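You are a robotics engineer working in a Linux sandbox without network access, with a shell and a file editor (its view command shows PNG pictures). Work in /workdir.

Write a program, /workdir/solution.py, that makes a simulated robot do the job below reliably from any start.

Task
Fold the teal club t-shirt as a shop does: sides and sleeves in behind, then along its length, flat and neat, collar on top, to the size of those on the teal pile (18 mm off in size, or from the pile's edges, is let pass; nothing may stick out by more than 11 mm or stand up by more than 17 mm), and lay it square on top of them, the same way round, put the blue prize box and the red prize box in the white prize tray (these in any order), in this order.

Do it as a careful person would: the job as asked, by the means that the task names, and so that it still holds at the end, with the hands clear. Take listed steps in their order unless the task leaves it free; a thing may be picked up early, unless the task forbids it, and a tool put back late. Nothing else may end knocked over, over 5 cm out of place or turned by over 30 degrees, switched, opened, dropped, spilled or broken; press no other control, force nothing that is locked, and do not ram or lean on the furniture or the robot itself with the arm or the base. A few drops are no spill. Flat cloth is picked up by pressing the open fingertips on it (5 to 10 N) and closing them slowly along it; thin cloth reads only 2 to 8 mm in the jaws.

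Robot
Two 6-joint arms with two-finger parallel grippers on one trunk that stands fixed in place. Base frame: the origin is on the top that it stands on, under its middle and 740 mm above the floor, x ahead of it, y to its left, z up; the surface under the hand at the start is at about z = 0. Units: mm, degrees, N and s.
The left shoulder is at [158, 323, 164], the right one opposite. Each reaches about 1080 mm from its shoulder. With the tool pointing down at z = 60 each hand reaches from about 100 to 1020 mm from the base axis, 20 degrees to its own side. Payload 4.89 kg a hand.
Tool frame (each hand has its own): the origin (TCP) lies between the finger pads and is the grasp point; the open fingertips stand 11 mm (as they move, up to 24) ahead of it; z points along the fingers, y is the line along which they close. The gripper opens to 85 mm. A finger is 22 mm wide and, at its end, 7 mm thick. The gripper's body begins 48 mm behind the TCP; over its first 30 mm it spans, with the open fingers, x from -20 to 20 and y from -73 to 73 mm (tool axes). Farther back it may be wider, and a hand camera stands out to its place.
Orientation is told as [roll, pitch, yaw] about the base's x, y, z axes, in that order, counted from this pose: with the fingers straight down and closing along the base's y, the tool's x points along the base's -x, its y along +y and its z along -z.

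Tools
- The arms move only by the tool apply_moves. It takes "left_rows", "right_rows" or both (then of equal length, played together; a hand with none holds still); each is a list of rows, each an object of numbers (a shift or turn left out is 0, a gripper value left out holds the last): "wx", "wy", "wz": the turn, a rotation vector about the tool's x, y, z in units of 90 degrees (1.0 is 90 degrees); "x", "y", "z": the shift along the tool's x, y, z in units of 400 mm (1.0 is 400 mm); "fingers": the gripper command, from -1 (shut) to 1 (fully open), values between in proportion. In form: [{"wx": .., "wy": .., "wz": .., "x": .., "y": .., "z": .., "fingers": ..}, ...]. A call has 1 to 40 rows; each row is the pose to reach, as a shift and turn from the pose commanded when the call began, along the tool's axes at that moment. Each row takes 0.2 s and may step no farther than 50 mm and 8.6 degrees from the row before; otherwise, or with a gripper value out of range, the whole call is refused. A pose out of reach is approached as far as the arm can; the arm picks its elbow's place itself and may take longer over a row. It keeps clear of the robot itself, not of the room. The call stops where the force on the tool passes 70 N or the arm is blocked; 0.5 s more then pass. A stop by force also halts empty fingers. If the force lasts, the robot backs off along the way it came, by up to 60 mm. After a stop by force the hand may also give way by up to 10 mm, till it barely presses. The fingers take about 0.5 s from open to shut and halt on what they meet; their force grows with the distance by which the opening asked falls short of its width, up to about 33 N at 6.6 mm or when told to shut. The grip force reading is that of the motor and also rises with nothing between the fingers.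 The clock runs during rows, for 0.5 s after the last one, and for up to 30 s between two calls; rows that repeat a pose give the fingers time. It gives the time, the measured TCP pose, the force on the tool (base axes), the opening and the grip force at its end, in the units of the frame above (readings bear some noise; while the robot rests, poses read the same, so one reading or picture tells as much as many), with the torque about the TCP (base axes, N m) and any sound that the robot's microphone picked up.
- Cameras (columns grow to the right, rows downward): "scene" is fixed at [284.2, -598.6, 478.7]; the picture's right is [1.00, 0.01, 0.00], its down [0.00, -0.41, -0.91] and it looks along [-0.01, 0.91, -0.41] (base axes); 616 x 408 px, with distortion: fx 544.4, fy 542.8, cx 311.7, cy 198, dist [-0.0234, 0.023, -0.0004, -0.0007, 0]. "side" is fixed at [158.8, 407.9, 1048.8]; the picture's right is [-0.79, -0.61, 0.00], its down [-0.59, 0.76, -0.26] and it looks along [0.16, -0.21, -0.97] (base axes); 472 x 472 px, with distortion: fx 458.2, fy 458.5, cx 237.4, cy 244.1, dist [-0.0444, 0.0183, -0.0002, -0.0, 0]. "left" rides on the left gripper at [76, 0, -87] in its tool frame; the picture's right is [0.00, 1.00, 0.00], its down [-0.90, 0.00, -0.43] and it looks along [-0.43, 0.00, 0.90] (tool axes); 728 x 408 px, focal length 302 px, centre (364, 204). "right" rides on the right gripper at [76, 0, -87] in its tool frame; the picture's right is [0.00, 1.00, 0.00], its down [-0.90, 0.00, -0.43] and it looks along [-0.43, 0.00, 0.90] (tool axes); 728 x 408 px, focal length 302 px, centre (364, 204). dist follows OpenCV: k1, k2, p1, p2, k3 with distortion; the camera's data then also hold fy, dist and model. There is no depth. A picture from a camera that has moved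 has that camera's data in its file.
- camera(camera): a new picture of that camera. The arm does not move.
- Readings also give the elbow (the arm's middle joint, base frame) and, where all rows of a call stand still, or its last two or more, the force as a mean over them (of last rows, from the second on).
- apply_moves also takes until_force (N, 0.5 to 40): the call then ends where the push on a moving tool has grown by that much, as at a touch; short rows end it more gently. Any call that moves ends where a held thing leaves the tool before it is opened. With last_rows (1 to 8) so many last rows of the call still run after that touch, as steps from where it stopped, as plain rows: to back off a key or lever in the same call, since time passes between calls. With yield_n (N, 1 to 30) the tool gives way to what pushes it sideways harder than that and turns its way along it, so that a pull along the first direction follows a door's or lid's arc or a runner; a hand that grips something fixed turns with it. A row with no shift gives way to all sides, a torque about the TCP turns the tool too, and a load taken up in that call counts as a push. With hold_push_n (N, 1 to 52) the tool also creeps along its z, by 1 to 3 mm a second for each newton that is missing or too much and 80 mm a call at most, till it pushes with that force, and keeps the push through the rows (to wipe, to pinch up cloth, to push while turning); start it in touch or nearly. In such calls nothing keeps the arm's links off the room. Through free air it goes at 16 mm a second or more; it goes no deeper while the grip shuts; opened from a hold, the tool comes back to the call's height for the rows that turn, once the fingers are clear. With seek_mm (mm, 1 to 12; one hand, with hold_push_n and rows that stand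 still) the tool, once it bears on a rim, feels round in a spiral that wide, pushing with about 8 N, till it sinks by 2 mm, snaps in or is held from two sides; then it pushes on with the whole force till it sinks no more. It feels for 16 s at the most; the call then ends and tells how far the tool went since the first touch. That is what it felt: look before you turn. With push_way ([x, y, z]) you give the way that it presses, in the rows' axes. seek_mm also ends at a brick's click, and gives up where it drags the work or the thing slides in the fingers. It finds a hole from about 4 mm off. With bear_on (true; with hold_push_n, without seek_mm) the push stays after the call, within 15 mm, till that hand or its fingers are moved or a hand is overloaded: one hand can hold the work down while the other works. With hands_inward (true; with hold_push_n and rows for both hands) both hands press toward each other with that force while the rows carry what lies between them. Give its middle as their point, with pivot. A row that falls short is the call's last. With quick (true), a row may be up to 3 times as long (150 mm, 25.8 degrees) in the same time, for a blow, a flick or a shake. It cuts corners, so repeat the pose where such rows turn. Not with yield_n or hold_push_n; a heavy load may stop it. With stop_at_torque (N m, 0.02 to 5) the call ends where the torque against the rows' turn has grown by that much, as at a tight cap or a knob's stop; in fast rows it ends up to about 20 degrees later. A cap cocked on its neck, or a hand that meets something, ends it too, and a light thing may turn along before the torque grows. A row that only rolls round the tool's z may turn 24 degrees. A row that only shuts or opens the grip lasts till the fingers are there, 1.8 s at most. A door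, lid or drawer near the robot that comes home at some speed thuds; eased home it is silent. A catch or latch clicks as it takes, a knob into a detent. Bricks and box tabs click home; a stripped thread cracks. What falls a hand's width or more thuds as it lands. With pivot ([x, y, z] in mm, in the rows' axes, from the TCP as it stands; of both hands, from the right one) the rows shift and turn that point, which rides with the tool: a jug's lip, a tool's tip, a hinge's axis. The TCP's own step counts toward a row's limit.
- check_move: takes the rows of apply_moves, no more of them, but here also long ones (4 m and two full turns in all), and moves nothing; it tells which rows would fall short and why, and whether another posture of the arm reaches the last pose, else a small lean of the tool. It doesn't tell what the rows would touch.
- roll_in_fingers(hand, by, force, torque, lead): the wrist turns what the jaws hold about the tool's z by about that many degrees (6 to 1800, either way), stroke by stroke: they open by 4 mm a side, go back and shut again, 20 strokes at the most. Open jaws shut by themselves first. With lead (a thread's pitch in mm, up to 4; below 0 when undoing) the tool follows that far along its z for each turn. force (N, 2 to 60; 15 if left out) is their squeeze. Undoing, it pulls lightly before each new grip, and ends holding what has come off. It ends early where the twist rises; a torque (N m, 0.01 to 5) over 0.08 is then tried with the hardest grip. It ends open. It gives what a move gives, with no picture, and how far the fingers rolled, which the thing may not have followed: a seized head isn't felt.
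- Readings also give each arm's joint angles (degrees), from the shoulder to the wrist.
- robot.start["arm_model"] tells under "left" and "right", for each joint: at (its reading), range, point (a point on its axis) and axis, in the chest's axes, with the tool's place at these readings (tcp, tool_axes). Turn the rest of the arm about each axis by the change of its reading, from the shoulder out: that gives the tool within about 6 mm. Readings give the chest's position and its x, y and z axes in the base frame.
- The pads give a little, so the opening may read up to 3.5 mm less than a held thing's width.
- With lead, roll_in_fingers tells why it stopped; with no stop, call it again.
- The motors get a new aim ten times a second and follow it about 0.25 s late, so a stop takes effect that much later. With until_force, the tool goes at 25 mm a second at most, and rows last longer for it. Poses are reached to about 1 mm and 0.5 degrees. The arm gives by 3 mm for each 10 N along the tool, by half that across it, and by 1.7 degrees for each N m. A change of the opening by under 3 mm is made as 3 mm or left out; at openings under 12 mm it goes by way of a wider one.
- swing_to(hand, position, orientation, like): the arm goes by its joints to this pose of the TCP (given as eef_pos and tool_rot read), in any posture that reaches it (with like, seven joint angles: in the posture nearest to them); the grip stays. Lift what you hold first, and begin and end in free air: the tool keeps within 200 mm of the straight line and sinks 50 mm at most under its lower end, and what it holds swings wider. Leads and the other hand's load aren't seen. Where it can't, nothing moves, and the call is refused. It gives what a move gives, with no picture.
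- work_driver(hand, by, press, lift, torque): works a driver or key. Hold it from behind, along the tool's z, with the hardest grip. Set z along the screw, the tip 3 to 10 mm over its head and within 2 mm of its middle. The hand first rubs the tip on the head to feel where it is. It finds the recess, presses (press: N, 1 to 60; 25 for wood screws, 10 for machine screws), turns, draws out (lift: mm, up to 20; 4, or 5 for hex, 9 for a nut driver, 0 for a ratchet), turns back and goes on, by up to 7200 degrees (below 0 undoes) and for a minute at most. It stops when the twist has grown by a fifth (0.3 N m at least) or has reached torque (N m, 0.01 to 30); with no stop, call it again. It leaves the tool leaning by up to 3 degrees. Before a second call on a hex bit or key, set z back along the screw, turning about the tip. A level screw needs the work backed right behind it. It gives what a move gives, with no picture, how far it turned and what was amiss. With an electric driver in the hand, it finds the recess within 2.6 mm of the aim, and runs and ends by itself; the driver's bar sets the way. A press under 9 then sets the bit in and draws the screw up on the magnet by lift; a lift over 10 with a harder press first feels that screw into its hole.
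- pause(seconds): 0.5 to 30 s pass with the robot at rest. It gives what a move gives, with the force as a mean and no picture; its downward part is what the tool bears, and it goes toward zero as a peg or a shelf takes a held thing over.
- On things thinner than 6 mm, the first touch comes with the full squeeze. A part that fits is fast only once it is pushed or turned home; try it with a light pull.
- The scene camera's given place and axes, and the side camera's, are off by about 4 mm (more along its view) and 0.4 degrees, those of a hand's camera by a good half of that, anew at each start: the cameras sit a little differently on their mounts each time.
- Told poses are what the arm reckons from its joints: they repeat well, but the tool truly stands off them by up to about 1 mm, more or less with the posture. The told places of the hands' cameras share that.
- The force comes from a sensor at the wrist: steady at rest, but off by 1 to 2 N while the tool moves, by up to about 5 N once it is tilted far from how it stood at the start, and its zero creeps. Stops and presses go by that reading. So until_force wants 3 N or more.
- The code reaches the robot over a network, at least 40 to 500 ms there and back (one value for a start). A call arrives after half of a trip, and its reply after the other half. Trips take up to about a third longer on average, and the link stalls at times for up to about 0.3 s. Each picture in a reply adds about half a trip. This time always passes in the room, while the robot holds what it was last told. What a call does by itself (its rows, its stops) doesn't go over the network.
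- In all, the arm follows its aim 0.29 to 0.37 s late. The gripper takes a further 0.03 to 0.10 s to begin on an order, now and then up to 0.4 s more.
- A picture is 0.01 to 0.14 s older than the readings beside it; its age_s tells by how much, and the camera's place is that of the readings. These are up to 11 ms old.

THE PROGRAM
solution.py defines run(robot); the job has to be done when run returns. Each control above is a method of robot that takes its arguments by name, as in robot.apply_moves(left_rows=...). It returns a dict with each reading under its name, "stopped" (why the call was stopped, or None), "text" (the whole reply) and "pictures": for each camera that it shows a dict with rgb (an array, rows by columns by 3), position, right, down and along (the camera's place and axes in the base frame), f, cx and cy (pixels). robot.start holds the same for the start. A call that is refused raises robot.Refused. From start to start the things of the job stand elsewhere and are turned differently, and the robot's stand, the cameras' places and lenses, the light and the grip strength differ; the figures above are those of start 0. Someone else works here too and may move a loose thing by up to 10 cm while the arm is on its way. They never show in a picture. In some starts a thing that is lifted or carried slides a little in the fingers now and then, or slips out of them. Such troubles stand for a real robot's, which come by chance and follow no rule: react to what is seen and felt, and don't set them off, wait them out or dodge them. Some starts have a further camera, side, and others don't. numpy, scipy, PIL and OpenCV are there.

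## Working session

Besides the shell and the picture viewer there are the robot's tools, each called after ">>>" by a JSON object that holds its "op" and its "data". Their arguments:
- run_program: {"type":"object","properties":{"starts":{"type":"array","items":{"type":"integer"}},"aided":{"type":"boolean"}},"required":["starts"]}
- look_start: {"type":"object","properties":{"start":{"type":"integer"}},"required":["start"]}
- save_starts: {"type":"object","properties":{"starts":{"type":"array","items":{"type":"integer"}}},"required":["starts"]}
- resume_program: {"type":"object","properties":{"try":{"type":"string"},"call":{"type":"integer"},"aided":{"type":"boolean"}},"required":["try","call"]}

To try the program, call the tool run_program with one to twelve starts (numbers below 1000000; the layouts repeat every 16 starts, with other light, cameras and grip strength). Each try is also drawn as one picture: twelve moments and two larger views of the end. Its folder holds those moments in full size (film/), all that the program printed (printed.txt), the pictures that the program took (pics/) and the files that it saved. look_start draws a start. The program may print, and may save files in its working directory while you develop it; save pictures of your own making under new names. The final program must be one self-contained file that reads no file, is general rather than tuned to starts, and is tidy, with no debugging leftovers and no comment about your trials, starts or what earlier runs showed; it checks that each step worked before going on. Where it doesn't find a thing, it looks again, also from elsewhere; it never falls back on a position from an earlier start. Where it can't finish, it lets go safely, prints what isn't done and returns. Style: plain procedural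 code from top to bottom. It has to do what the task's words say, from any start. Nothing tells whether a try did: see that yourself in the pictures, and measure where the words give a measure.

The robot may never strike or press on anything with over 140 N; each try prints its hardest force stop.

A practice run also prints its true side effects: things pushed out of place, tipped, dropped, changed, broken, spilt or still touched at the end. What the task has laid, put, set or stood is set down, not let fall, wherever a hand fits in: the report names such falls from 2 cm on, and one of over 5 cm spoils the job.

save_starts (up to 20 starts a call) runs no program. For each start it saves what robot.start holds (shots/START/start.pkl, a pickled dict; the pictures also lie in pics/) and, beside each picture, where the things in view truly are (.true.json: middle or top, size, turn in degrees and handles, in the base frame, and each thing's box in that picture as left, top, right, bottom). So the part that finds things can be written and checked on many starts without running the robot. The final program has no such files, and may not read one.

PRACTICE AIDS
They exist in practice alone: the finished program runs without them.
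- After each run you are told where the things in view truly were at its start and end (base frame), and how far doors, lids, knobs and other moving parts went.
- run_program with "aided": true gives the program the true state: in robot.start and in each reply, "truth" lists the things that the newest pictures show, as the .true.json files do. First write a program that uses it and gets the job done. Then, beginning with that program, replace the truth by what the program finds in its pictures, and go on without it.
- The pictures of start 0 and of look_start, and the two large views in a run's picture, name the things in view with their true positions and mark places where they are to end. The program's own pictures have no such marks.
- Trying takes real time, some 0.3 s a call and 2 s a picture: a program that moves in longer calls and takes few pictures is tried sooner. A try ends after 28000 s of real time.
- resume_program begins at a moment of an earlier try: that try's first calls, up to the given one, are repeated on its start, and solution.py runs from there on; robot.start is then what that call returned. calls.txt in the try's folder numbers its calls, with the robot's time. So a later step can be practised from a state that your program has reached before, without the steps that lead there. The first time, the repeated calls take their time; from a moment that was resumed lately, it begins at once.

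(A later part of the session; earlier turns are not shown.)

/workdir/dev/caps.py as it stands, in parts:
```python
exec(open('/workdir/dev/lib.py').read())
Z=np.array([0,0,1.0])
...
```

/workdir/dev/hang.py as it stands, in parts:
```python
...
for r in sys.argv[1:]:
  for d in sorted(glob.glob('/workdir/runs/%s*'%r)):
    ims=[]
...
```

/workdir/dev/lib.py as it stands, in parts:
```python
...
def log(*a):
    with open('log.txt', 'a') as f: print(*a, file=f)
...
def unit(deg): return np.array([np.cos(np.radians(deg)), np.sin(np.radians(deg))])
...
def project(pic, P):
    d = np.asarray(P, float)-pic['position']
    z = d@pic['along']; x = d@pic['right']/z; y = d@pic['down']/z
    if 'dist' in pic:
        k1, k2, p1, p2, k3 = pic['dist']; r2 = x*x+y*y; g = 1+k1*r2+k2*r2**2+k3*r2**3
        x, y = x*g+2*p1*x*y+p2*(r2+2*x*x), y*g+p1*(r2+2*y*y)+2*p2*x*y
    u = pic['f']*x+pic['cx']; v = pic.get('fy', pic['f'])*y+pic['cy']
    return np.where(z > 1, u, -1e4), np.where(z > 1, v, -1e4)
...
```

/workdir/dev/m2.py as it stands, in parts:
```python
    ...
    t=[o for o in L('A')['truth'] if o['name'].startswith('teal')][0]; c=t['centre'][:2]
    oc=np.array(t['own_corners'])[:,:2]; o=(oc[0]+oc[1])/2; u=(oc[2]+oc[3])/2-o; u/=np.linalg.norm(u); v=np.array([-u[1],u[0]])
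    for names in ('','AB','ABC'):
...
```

View /workdir/v/t.png

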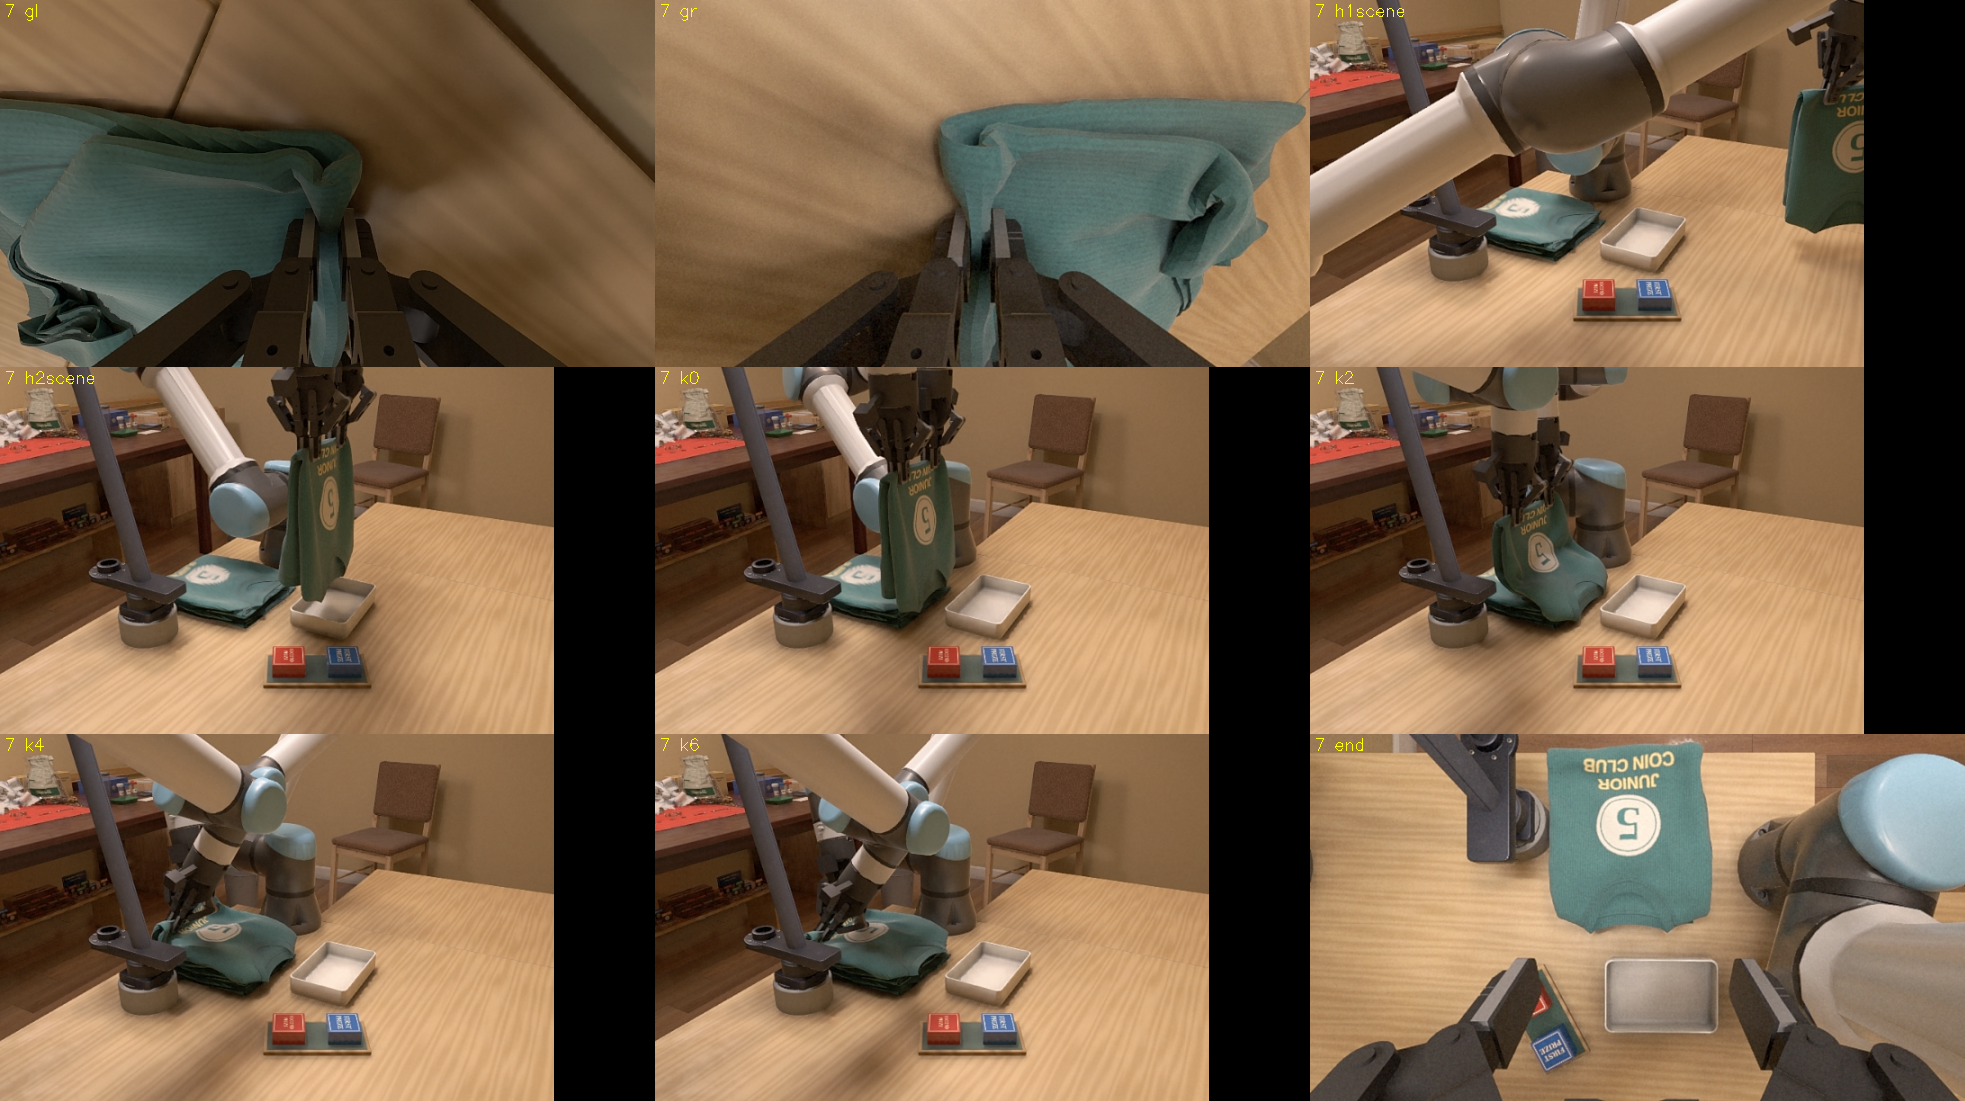

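```bash
cd /workdir/dev; cat > endv.py <<'EOF'
#!/usr/bin/env python3
import sys,glob,re
exec(open('/workdir/dev/lib.py').read())
rows=[]
for r in sys.argv[1:]:
  for d in sorted(glob.glob('/workdir/runs/%s*'%r)):
    if not os.path.exists(d+'/end.pkl'): continue
    D=pickle.load(open(d+'/end.pkl','rb')); pic=D['pic']; k=int(d.split('start')[1])%16
    P=[o for o in D['truth'] if o['name'].startswith('folded')]; P=max(P,key=lambda o:o['centre'][2]); T=[o for o in D['truth'] if o['name'].startswith('teal')][0]
    c=np.array(P['centre'][:2]); u=unit(P['yaw']+90); v=np.array([-u[1],u[0]]); A,B=np.meshgrid(np.arange(170,-170,-0.8),np.arange(150,-150,-0.8),indexing='ij')
    X=c+A[...,None]*u+B[...,None]*v; uu,vv=project(pic,np.dstack([X,np.full(A.shape,56.)])); im=cv2.remap(pic['rgb'][:,:,::-1],uu.astype('f4'),vv.astype('f4'),cv2.INTER_CUBIC)
    im=(255*(im/255.)**0.7).astype('u1'); px=lambda a,b:(int((150-b)/0.8),int((170-a)/0.8))
    cv2.rectangle(im,px(122,107.5),px(-122,-107.5),(0,0,255),1); loc=lambda p:((np.array(p[:2])-c)@u,(np.array(p[:2])-c)@v)
    for p in T['corners']: cv2.circle(im,px(*loc(p)),3,(255,0,0),-1)
    for p in T['own_corners']+[T['neck']]: cv2.circle(im,px(*loc(p)),3,(0,255,255),-1)
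    cv2.putText(im,'%s top %.0f'%(d.split('/')[-1],T['top_z']),(3,14),0,0.5,(0,0,255),1); ims=[im]
    print(d.split('/')[-1],'top',T['top_z'],'centre',np.round(loc(T['centre'])),T['centre'][2],'corners',[(*np.round(loc(p)).astype(int).tolist(),int(p[2])) for p in T['corners']],'own',[(*np.round(loc(p)).astype(int).tolist(),int(p[2])) for p in T['own_corners']+[T['neck']]])
    for n in os.environ.get('N','k9 e1 e2').split():
        if not os.path.exists(f'{d}/{n}.pkl'): continue
        p=pickle.load(open(f'{d}/{n}.pkl','rb'))['pic']; x,y=project(p,np.r_[c,45]); s=p['f']*400/np.linalg.norm(np.r_[c,45]-p['position'])/600
        j=cv2.warpAffine(p['rgb'][:,:,::-1],np.array([[s,0,x-300*s],[0,s,y-212*s]]),(600,425),flags=cv2.INTER_CUBIC|cv2.WARP_INVERSE_MAP); ims.append((255*(j/255.)**0.65).astype('u1'))
    rows.append(np.hstack(ims))
W=max(r.shape[1] for r in rows)
cv2.imwrite('/workdir/v/t.png',np.vstack([cv2.copyMakeBorder(r,0,0,0,W-r.shape[1],0) for r in rows]))
EOF
N="k9 k6" python3 endv.py 019
```

```text
019_start7 top 81.0 centre [-14.  -4.] 56.0 corners [(-117, 96, 70), (-127, -110, 64), (104, -115, 44), (112, 103, 45)] own [(76, 66, 44), (74, -71, 49), (34, 10, 57), (37, -25, 48), (121, -12, 43)]
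```

View /workdir/v/t.png

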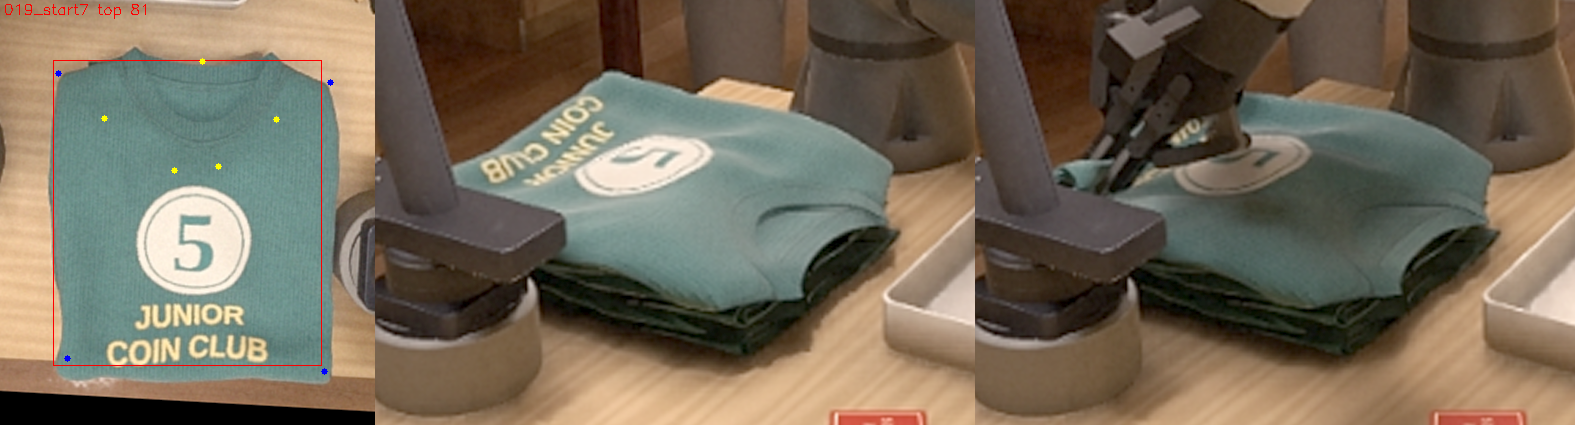

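```bash
cd /workdir/runs; python3 - <<'EOF'
import re,glob
for d in sorted(glob.glob('01[5-7]_*')):
    L=open(d+'/log.txt').read().split('\n'); out=[]; prev=None
    calls=[(i,re.search(r't=([\d.]+).*q=\[(.*?)\].*F=\[(.*?)\] w=([\d.]+) g=([\d.]+)',l)) for i,l in enumerate(L) if l.startswith('[') and ' l q=' in l]
    for j in range(1,len(calls)-1):
        a,b,c=calls[j-1][1],calls[j][1],calls[j+1][1]
        if float(a[4])>15 and float(b[4])<12:
            q=eval(b[2]); out.append('%2.0f->%.1f/%2.0fN %.1fs (then %.1f/%2.0f) x%.0f z%.1f F%.0f'%(float(a[4]),float(b[4]),float(b[5]),float(b[1])-float(a[1]),float(c[4]),float(c[5]),q[0],q[2],eval(b[3])[2]))
    print(d); print('   '+'\n   '.join(out))
EOF
```

```text
015_start115
   22->2.0/11N 6.8s (then 2.0/11) x234 z28.5 F7
   21->2.8/ 5N 6.9s (then 2.4/ 4) x233 z27.8 F8
   24->2.0/29N 2.9s (then 2.0/29) x232 z28.1 F8
   21->3.6/ 7N 6.8s (then 3.2/ 5) x550 z28.5 F7
   21->4.4/ 8N 6.9s (then 4.0/ 7) x549 z28.2 F7
   21->2.0/ 8N 6.9s (then 2.0/ 7) x345 z27.9 F5
015_start19
   22->4.5/ 6N 7.0s (then 1.9/30) x227 z26.3 F7
   21->0.3/ 0N 7.0s (then 0.3/ 0) x225 z27.0 F3
   22->0.0/25N 2.4s (then 0.0/24) x550 z27.2 F6
   21->2.4/30N 2.3s (then 1.9/29) x550 z26.4 F7
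   21->1.6/30N 2.5s (then 1.6/30) x344 z26.2 F6
015_start3
   22->3.9/ 9N 7.7s (then 3.9/10) x231 z26.4 F5
   21->0.0/26N 3.3s (then 0.0/27) x230 z26.0 F10
   21->3.1/ 5N 7.8s (then 0.0/27) x228 z26.7 F6
   21->1.3/32N 3.5s (then 0.0/27) x552 z26.3 F9
   21->4.4/ 9N 7.8s (then 3.9/ 8) x553 z26.5 F7
   21->4.4/ 6N 8.0s (then 3.9/ 6) x342 z26.8 F7
015_start35
   22->0.0/16N 3.0s (then 0.0/16) x228 z26.0 F7
   21->0.0/18N 2.8s (then 0.0/17) x225 z25.9 F7
   21->0.0/16N 2.7s (then 0.0/17) x543 z25.8 F6
   21->2.0/22N 2.4s (then 2.0/22) x545 z24.9 F7
   21->0.0/19N 2.4s (then 0.0/18) x344 z25.7 F3
015_start51
   30->2.0/22N 2.5s (then 2.0/22) x227 z25.0 F8
   30->1.6/22N 2.5s (then 1.6/21) x228 z25.3 F32
   30->2.8/22N 2.5s (then 2.8/21) x554 z25.7 F10
   30->2.0/22N 2.5s (then 2.0/22) x553 z25.0 F10
   30->0.0/18N 2.5s (then 0.0/18) x341 z25.3 F10
015_start67
   30->3.2/26N 2.7s (then 3.2/26) x234 z25.7 F17
   30->2.4/ 8N 6.9s (then 2.4/ 8) x233 z25.7 F60
   30->3.6/10N 6.9s (then 3.6/10) x232 z25.5 F44
   30->3.2/43N 3.4s (then 3.2/42) x555 z25.8 F14
   30->1.6/42N 2.4s (then 1.6/43) x554 z25.6 F15
   30->4.0/16N 6.9s (then 4.0/16) x342 z26.0 F13
015_start83
   30->3.9/36N 3.1s (then 3.6/36) x248 z26.3 F8
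   30->3.3/13N 6.9s (then 3.3/12) x246 z26.6 F8
   30->4.5/11N 6.9s (then 4.5/11) x245 z26.1 F5
   30->4.5/12N 6.9s (then 4.5/12) x563 z25.2 F6
   30->3.6/36N 3.3s (then 3.6/36) x563 z25.9 F7
   30->3.3/ 7N 6.9s (then 3.3/ 6) x345 z25.8 F7
015_start99
   30->2.0/25N 3.5s (then 1.6/25) x220 z25.0 F6
   30->1.6/25N 3.1s (then 1.6/25) x219 z25.1 F6
   30->0.0/20N 4.3s (then 0.0/20) x544 z25.1 F8
   30->1.2/24N 3.1s (then 1.2/25) x549 z24.6 F7
   30->0.0/19N 2.3s (then 0.0/19) x341 z33.4 F2
016_start0
   29->2.8/ 8N 6.9s (then 28.8/ 0) x209 z26.3 F8
   36->4.0/22N 2.9s (then 4.0/21) x207 z26.6 F8
   29->3.2/33N 2.7s (then 3.2/33) x502 z26.5 F8
   29->2.4/12N 6.9s (then 29.2/ 0) x201 z28.4 F6
   36->3.2/33N 2.2s (then 3.2/33) x202 z28.4 F6
   29->4.0/ 9N 6.9s (then 3.6/ 8) x492 z26.6 F8
   29->2.8/32N 2.2s (then 28.4/ 0) x202 z28.8 F7
   36->4.0/32N 3.3s (then 4.0/33) x202 z28.7 F7
016_start12
   29->3.6/28N 2.4s (then 3.6/27) x186 z26.3 F8
   29->4.4/10N 7.1s (then 3.6/ 6) x509 z26.4 F8
   29->3.2/12N 7.1s (then 3.2/12) x180 z27.9 F8
   29->3.6/28N 3.3s (then 3.2/28) x488 z26.4 F8
   29->3.2/ 9N 7.0s (then 2.8/ 7) x178 z26.6 F8
016_start5
   29->3.1/45N 2.4s (then 3.1/45) x174 z26.0 F8
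   29->2.9/45N 3.1s (then 28.8/ 0) x484 z26.2 F9
   36->3.1/39N 3.1s (then 3.1/39) x486 z26.1 F9
   29->3.6/14N 6.9s (then 3.1/13) x173 z27.7 F8
   29->2.9/44N 2.8s (then 28.8/ 0) x447 z26.4 F7
   36->3.1/45N 3.7s (then 3.1/45) x448 z26.6 F4
   29->3.1/ 8N 6.9s (then 2.4/ 5) x163 z26.2 F10
016_start7
   29->3.6/ 5N 7.1s (then 3.6/ 5) x165 z26.1 F9
   29->4.3/ 6N 7.1s (then 4.1/ 5) x473 z26.3 F8
   29->2.9/ 8N 7.1s (then 28.3/ 0) x174 z27.5 F8
   36->3.1/19N 2.8s (then 3.6/20) x175 z27.9 F7
   28->3.1/20N 3.2s (then 3.1/20) x446 z26.6 F8
   29->4.1/20N 3.3s (then 4.1/20) x151 z26.7 F8
017_start0
   29->2.8/ 7N 6.9s (then 2.4/ 6) x206 z26.3 F8
   30->4.4/11N 7.0s (then 3.6/ 9) x535 z26.6 F8
   29->3.6/10N 6.9s (then 3.6/11) x205 z28.1 F6
   29->3.6/33N 3.3s (then 3.6/34) x517 z26.5 F7
   29->4.0/21N 2.7s (then 4.0/20) x206 z26.8 F7
   50->3.6/33N 3.1s (then 3.6/33) x444 z27.1 F8
017_start12
   29->3.6/28N 3.8s (then 3.2/28) x184 z26.2 F8
   29->3.6/28N 3.5s (then 3.2/28) x513 z26.4 F8
   29->2.4/ 8N 7.0s (then 29.1/ 0) x186 z27.9 F8
   36->4.4/ 4N 7.1s (then 4.4/ 5) x186 z28.0 F10
   30->3.6/27N 3.3s (then 3.2/28) x494 z26.5 F8
   29->2.8/ 8N 7.1s (then 2.8/ 8) x170 z27.7 F3
   50->3.6/28N 3.1s (then 3.6/28) x378 z26.9 F7
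017_start5
   29->3.1/45N 4.2s (then 3.1/45) x175 z26.2 F8
   29->3.1/37N 2.9s (then 3.1/36) x497 z26.1 F8
   29->2.9/34N 2.9s (then 2.9/35) x172 z27.8 F8
   29->3.1/45N 3.1s (then 2.9/45) x462 z26.2 F8
   29->3.1/44N 3.3s (then 3.1/45) x164 z26.5 F7
   51->3.6/45N 2.7s (then 3.1/45) x369 z26.4 F6
017_start7
   29->3.6/19N 3.3s (then 3.6/20) x165 z26.2 F8
   29->4.1/20N 3.2s (then 3.6/19) x486 z26.3 F8
   29->1.7/20N 2.9s (then 28.8/ 0) x165 z28.8 F9
   36->3.1/20N 3.3s (then 3.1/20) x165 z28.2 F9
   29->4.1/19N 3.3s (then 3.6/20) x459 z26.2 F9
   28->3.1/20N 3.3s (then 3.1/20) x157 z26.5 F8
   50->4.1/19N 2.9s (then 3.6/20) x398 z26.5 F8
```

```bash
cd /workdir; ls; ls dev; wc -l dev/*.py; cat dev/mk.sh; cat dev/lib.py
```

```text
dev
pics
runs
shots
solution.py
start0
v
act.py
act2.py
act3.py
act4.py
act5.py
caps.py
e1.py
e10.py
e11.py
e12.py
e2.py
e3.py
e4.py
e5.py
e6.py
e7.py
e8.py
e9.py
endv.py
film.py
g1.py
g2.py
g2b.py
g2c.py
g3.py
grips.py
h1.py
hang.py
kin.py
lib.py
m1.py
m2.py
mk.sh
p1.py
tile.py
tops.py
vis.py
   56 dev/act.py
   54 dev/act2.py
   49 dev/act3.py
   47 dev/act4.py
   62 dev/act5.py
   30 dev/caps.py
   25 dev/e1.py
   20 dev/e10.py
   21 dev/e11.py
   11 dev/e12.py
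   24 dev/e2.py
   23 dev/e3.py
   16 dev/e4.py
   23 dev/e5.py
   11 dev/e6.py
   18 dev/e7.py
   19 dev/e8.py
   43 dev/e9.py
   24 dev/endv.py
   15 dev/film.py
   11 dev/g1.py
   10 dev/g2.py
    6 dev/g2b.py
    9 dev/g2c.py
   22 dev/g3.py
   11 dev/grips.py
   20 dev/h1.py
   20 dev/hang.py
   22 dev/kin.py
   91 dev/lib.py
   14 dev/m1.py
   17 dev/m2.py
   20 dev/p1.py
   16 dev/tile.py
   14 dev/tops.py
   53 dev/vis.py
  947 total
#!/bin/bash
cat /workdir/dev/lib.py "$@" > /workdir/solution.py
import numpy as np, cv2, pickle, time, os, re
from scipy.spatial.transform import Rotation as Rot
from scipy.spatial import cKDTree
from scipy.optimize import least_squares
DOWN = np.diag([-1.0, 1.0, -1.0])
S = {}
def log(*a):
    with open('log.txt', 'a') as f: print(*a, file=f)
def extra(r):
    return ' | '.join(l for l in r['text'].split('\n') if not l.startswith(('clock','left_','right_','chest','left joints','right joints','stopped')))
def startno(): return int(re.search(r'start(\d+)', os.getcwd()).group(1))
def init(robot):
    S['robot'] = robot; S['r'] = robot.start; S['n'] = 0; S['cal']={}; S['t0']=time.time()
def unit(deg): return np.array([np.cos(np.radians(deg)), np.sin(np.radians(deg))])
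def at(xy, z, yaw=0, tilt=0, toward=0):
    return np.array([xy[0], xy[1], z, yaw, *(tilt*unit(toward))], float)
def axes(q):
    return (Rot.from_rotvec([q[5], -q[4], 0], degrees=True)*Rot.from_euler('z', q[3], degrees=True)).as_matrix() @ DOWN
def pose(h):
    r = S['r']; R = Rot.from_euler('xyz', r[h+'_tool_rot'], degrees=True).as_matrix() @ DOWN
    z = R[:, 2]; tilt = np.degrees(np.arccos(np.clip(-z[2], -1, 1)))
    q = at(r[h+'_eef_pos'], r[h+'_eef_pos'][2], 0, tilt, np.degrees(np.arctan2(z[1], z[0])))
    D = axes(q).T @ R; yaw = -np.degrees(np.arctan2(D[1, 0], D[0, 0]))
    j = r[h+'_joint angles']; near = (j[6]-j[0])*(1 if h == 'left' else -1)
    q[3] = near+(yaw-near+180) % 360-180
    return q
def brief(r, hs):
    s = 't=%.1f real=%.0f' % (r['clock'], time.time()-S['t0'])
    for h in hs:
        s += ' %s q=%s F=%s w=%s g=%s' % (h[0], np.round(pose(h),1).tolist(), r[h+'_ft_force'], r[h+'_width'], r[h+'_gripper_force'])
    if r.get('stopped'): s += ' STOP ' + str(r['stopped'])[:90]
    return s
def rows_for(h, path):
    q0 = pose(h); A = axes(q0); rows = []
    for q, w in path:
        d = A.T @ (q[:3]-q0[:3])/400; v = Rot.from_matrix(A.T @ axes(q)).as_rotvec(degrees=True)/90
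        row = dict(zip(('x', 'y', 'z', 'wx', 'wy', 'wz'), map(float, (*d, *v))))
        if w is not None: row['fingers'] = float(np.clip(w/42.5-1, -1, 1))
        rows.append(row)
    return rows
def send(h, path, **kw):
    r = S['robot'].apply_moves(**{h+'_rows': rows_for(h, path)}, **kw); S['r'] = r; S['n'] += 1
    log('[%d]' % S['n'], brief(r, [h]), extra(r))
    return r
def turn_between(a, b): return np.degrees(Rot.from_matrix(axes(a).T @ axes(b)).magnitude())
def move(h, ways, w=None, step=48, turn=8.2, rest=0, **kw):
    if isinstance(ways, np.ndarray): ways = [ways]
    path = []; a = pose(h)
    for b in ways:
        n = int(max(1, np.ceil(np.linalg.norm(b[:3]-a[:3])/step), np.ceil(np.linalg.norm(b[3:]-a[3:])/turn)))
        path += [a+(b-a)*i/n for i in range(1, n+1)]; a = b
    path += [a]*rest
    while path:
        a = pose(h); m = 0
        while m < min(40, len(path)) and turn_between(a, path[m]) < 170: m += 1
        r = send(h, [(q, w) for q in path[:m]], **kw)
        if r['stopped'] or np.linalg.norm(pose(h)-path[m-1]) > 8: return False
        path = path[m:]
    return True
def check(h, ways):
    r = S['robot'].check_move(**{h+'_rows': rows_for(h, [(q, None) for q in ways])}); S['n'] += 1
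    return r['text']
def snap(cam, name):
    r = S['robot'].camera(camera=cam); S['n'] += 1
    pic = r['pictures'][cam]
    pickle.dump(dict(pic=pic, truth=r.get('truth')), open(name+'.pkl', 'wb'))
    cv2.imwrite(name+'.png', pic['rgb'][:, :, ::-1]); S['truth'] = r.get('truth')
    return pic
def truth(name='teal club t-shirt', r=None):
    for o in (r['truth'] if r else S['truth']) or []:
        if o['name'] == name: return o
def project(pic, P):
    d = np.asarray(P, float)-pic['position']
    z = d@pic['along']; x = d@pic['right']/z; y = d@pic['down']/z
    if 'dist' in pic:
        k1, k2, p1, p2, k3 = pic['dist']; r2 = x*x+y*y; g = 1+k1*r2+k2*r2**2+k3*r2**3
        x, y = x*g+2*p1*x*y+p2*(r2+2*x*x), y*g+p1*(r2+2*y*y)+2*p2*x*y
    u = pic['f']*x+pic['cx']; v = pic.get('fy', pic['f'])*y+pic['cy']
    return np.where(z > 1, u, -1e4), np.where(z > 1, v, -1e4)
def topview(pic, x0, x1, y0, y1, z=0, res=1.0):
    xs = np.arange(x1, x0, -res); ys = np.arange(y1, y0, -res)
    X, Y = np.meshgrid(xs, ys, indexing='ij')
    u, v = project(pic, np.dstack([X, Y, np.full_like(X, z)]))
    return cv2.remap(pic['rgb'], u.astype('f4'), v.astype('f4'), cv2.INTER_LINEAR)
def as_pose(p, R, near):
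    z = R[:, 2]; q = at(p, p[2], 0, np.degrees(np.arccos(np.clip(-z[2], -1, 1))), np.degrees(np.arctan2(z[1], z[0])))
    D = axes(q).T @ R; q[3] = near+(-np.degrees(np.arctan2(D[1, 0], D[0, 0]))-near+180) % 360-180
    return q
def pitched(q, deg, toward):
    a = deg*unit(toward)
    return as_pose(q[:3], Rot.from_rotvec([a[1], -a[0], 0], degrees=True).as_matrix()@axes(q), q[3])
```

```bash
cd /workdir/dev; cat vis.py; cat act.py
```

```text
FINGERS = [np.array([[0, 408], [0, 400], [60, 325], [150, 305], [215, 255], [228, 241], [258, 241], [265, 275], [238, 375], [275, 408]]),]
FINGERS.append(np.c_[728-FINGERS[0][:, 0], FINGERS[0][:, 1]]+[-8, 0])
FINGERS.append(np.array([[270, 408], [280, 376], [440, 376], [450, 408]]))
def mounted(pic, e):
    B = np.array([pic['right'], pic['down'], pic['along']]).T
    C = B @ Rot.from_rotvec(e[3:6], degrees=True).as_matrix()
    return dict(pic, position=pic['position']+B@e[:3], right=C[:, 0], down=C[:, 1], along=C[:, 2])
def onplane(pic, uv, z):
    d = np.outer((uv[:, 0]-pic['cx'])/pic['f'], pic['right'])+np.outer((uv[:, 1]-pic['cy'])/pic['f'], pic['down'])+pic['along']
    return (pic['position']+d*((z-pic['position'][2])/d[:, 2])[:, None])[:, :2]
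def plan(pic, centre, half, z):
    g = np.arange(-half, half+1.0); X, Y = np.meshgrid(g+centre[0], g+centre[1])
    u, v = project(pic, np.dstack([X, Y, np.full_like(X, z)])); u = u.astype('f4'); v = v.astype('f4')
    free = np.zeros(pic['rgb'].shape[:2], 'u1'); free[2:-2, 2:-2] = 1
    if 'dist' not in pic:
        for poly in FINGERS: cv2.fillPoly(free, [poly], 0)
        free = cv2.erode(free, np.ones((7, 7), 'u1'))
    return cv2.remap(pic['rgb'].astype('f4'), u, v, cv2.INTER_LINEAR), cv2.remap(free, u, v, cv2.INTER_NEAREST) > 0
def outline(pic, centre, z=3, half=450):
    im, seen = plan(pic, centre, half, z); im = cv2.GaussianBlur(im, (0, 0), 1.2)
    r, g, b = im[..., 0], im[..., 1], im[..., 2]
    m = ((g > r) & seen).astype('u1')
    m = cv2.morphologyEx(m, cv2.MORPH_OPEN, np.ones((3, 3), 'u1'))
    cs = cv2.findContours(m, cv2.RETR_EXTERNAL, cv2.CHAIN_APPROX_NONE)[0]
    cs = [c for c in cs if cv2.contourArea(c) > 5000]
    if not cs: return None
    c = max(cs, key=lambda c: cv2.pointPolygonTest(c, (half, half), True))[:, 0]
    ok = cv2.erode(seen.astype('u1'), np.ones((9, 9), 'u1'), borderValue=0)[c[:, 1], c[:, 0]] > 0
    return c-half+np.asarray(centre, float), ok
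def normals(p, k=5):
    t = np.roll(p, -k, 0)-np.roll(p, k, 0); t /= np.linalg.norm(t, axis=1)[:, None]+1e-9
    return np.c_[-t[:, 1], t[:, 0]]
def calibrate(pics, centre, z=3):
    views = []
    for pic in pics:
        p, ok = outline(pic, centre, z); n = normals(p)
        uv = np.c_[project(pic, np.c_[p, np.full(len(p), z)])]
        views.append((pic, uv[ok], n[ok], np.linalg.norm(np.c_[p, np.full(len(p), z)][ok]-pic['position'], axis=1)/pic['f']))
    def points(e): return [onplane(mounted(pic, e), uv, z)+n*(e[6]*s)[:, None] for pic, uv, n, s in views]
    e = np.zeros(7); spread = np.array([2.5]*3+[0.25]*3+[0.5])
    for reach in (20, 8, 4, 3):
        P = points(e); pairs = []
        for a in range(len(P)):
            tree = cKDTree(P[a])
            for b in range(a+1, len(P)):
                j = np.arange(0, len(P[b]), 6); d, i = tree.query(P[b][j])
                k = (d < reach) & ((views[a][2][i]*views[b][2][j]).sum(1) > 0.9)
                pairs.append((a, b, i[k], j[k]))
        def miss(e):
            P = points(e)
            return np.concatenate([((P[a][i]-P[b][j])*views[a][2][i]).sum(1)/4 for a, b, i, j in pairs]+[e/spread])
        e = least_squares(miss, e).x
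    return e, np.std(miss(e)[:-7])*4
def cross(a, b): return a[0]*b[1]-a[1]*b[0]
def perp(u): return np.array([-u[1], u[0]])
def angle(u): return np.degrees(np.arctan2(u[1], u[0]))
def fit_line(p):
    c = p.mean(0); u = np.linalg.svd(p-c, full_matrices=False)[2][0]
    return c, u*np.sign(u@(p[-1]-p[0]))
def meet(l, m): return l[0]+l[1]*cross(m[0]-l[0], m[1])/cross(l[1], m[1])
def corner(p, i, near=8, far=45):
    """corner of the closed outline p around index i; returns point and the two edge directions leaving it"""
    n = len(p); l = fit_line(p[np.arange(i+near, i+far) % n]); m = fit_line(p[np.arange(i-near, i-far, -1) % n])
    if abs(cross(l[1], m[1])) < 0.3: return p[i], l[1], m[1]
    return meet(l, m), l[1], m[1]
def overview(name, c=None, z=3):
    c = S['c'] if c is None else c
    move('left', at((min(c[0]-20,410),c[1]), 490, 0, 12, 180), 85, rest=2)
    pic = mounted(snap('left', name), S['cal']['left']); log(name, truth())
    cv2.imwrite(name+'_top.png', topview(pic, 100, 760, 320, 960, z=z)[:, :, ::-1])
    S['pic'] = pic
    return outline(pic, c, z)[0]
def survey(c):
    S['c'] = c; pics = []
    for n, q in (('B', at(c+[20, 0], 520, 160, 15, -20)), ('A', at((min(c[0]-20,410),c[1]), 490, 0, 12, 180))):
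        move('left', q, 85, rest=2); pics.append(snap('left', n))
    e, sd = calibrate(pics, c); S['cal']['left'] = e; log('cal', e, sd)
    return outline(mounted(pics[-1], e), c)[0]
def hem_corner(p, u, s):
    i = np.argmax(p@(-0.6*u+s*perp(u))-1e3*(p@u > (p@u).min()+150))
    c, d1, d2 = corner(p, i)
    return (c, d1, d2) if d1@u > d2@u else (c, d2, d1)      # corner, along seam, along hem
def cuff(p, u, s):
    i = np.argmax(p@(0.15*u+s*perp(u))-1e3*(p@u < (p@u).min()+230))
    c, d1, d2 = corner(p, i, 8, 70)
    return (c, d1, d2) if d1@u < d2@u else (c, d2, d1)      # upper corner, along cuff, along top
def frame(p):
    u = np.array([1.0, 0]); l = hem_corner(p, u, 1)[0]; r = hem_corner(p, u, -1)[0]; o = (l+r)/2
    u = (cuff(p, u, 1)[0]+cuff(p, u, -1)[0])/2-o; u /= np.linalg.norm(u)
    return o, u
def pinch(h, xy, yaw, w=22, force=7, z=26, tilt=0, toward=0):
    ok = move(h, [at(xy, 80, yaw, tilt, toward), at(xy, z+5, yaw, tilt, toward)], w)
    q = pose(h)
    ws = [w]*4+list(np.arange(w-5, 11.9, -5))+[0]*3
    r = send(h, [(q, x) for x in ws], hold_push_n=force)
    return r[h+'_width']
def arc(a, b, hgt, n=12):
    out = []
    for s in np.linspace(0, 1, n+1)[1:]:
        q = a+(b-a)*(1-np.cos(np.pi*s))/2; q[2] += hgt*np.sin(np.pi*s); out.append(q)
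    return out
def release(h, w=24, wipe=None):
    q = pose(h); z = axes(q)[:, 2]; send(h, [(q, w)]*2)
    a = q.copy()
    if wipe is None: a[:3] -= z*25
    else: a[:3] += wipe
    b = a.copy(); b[2] += 60
    move(h, [a, b], w, step=20)
def wrap(a, near=0, per=180): return near+(a-near+per/2) % per-per/2
```

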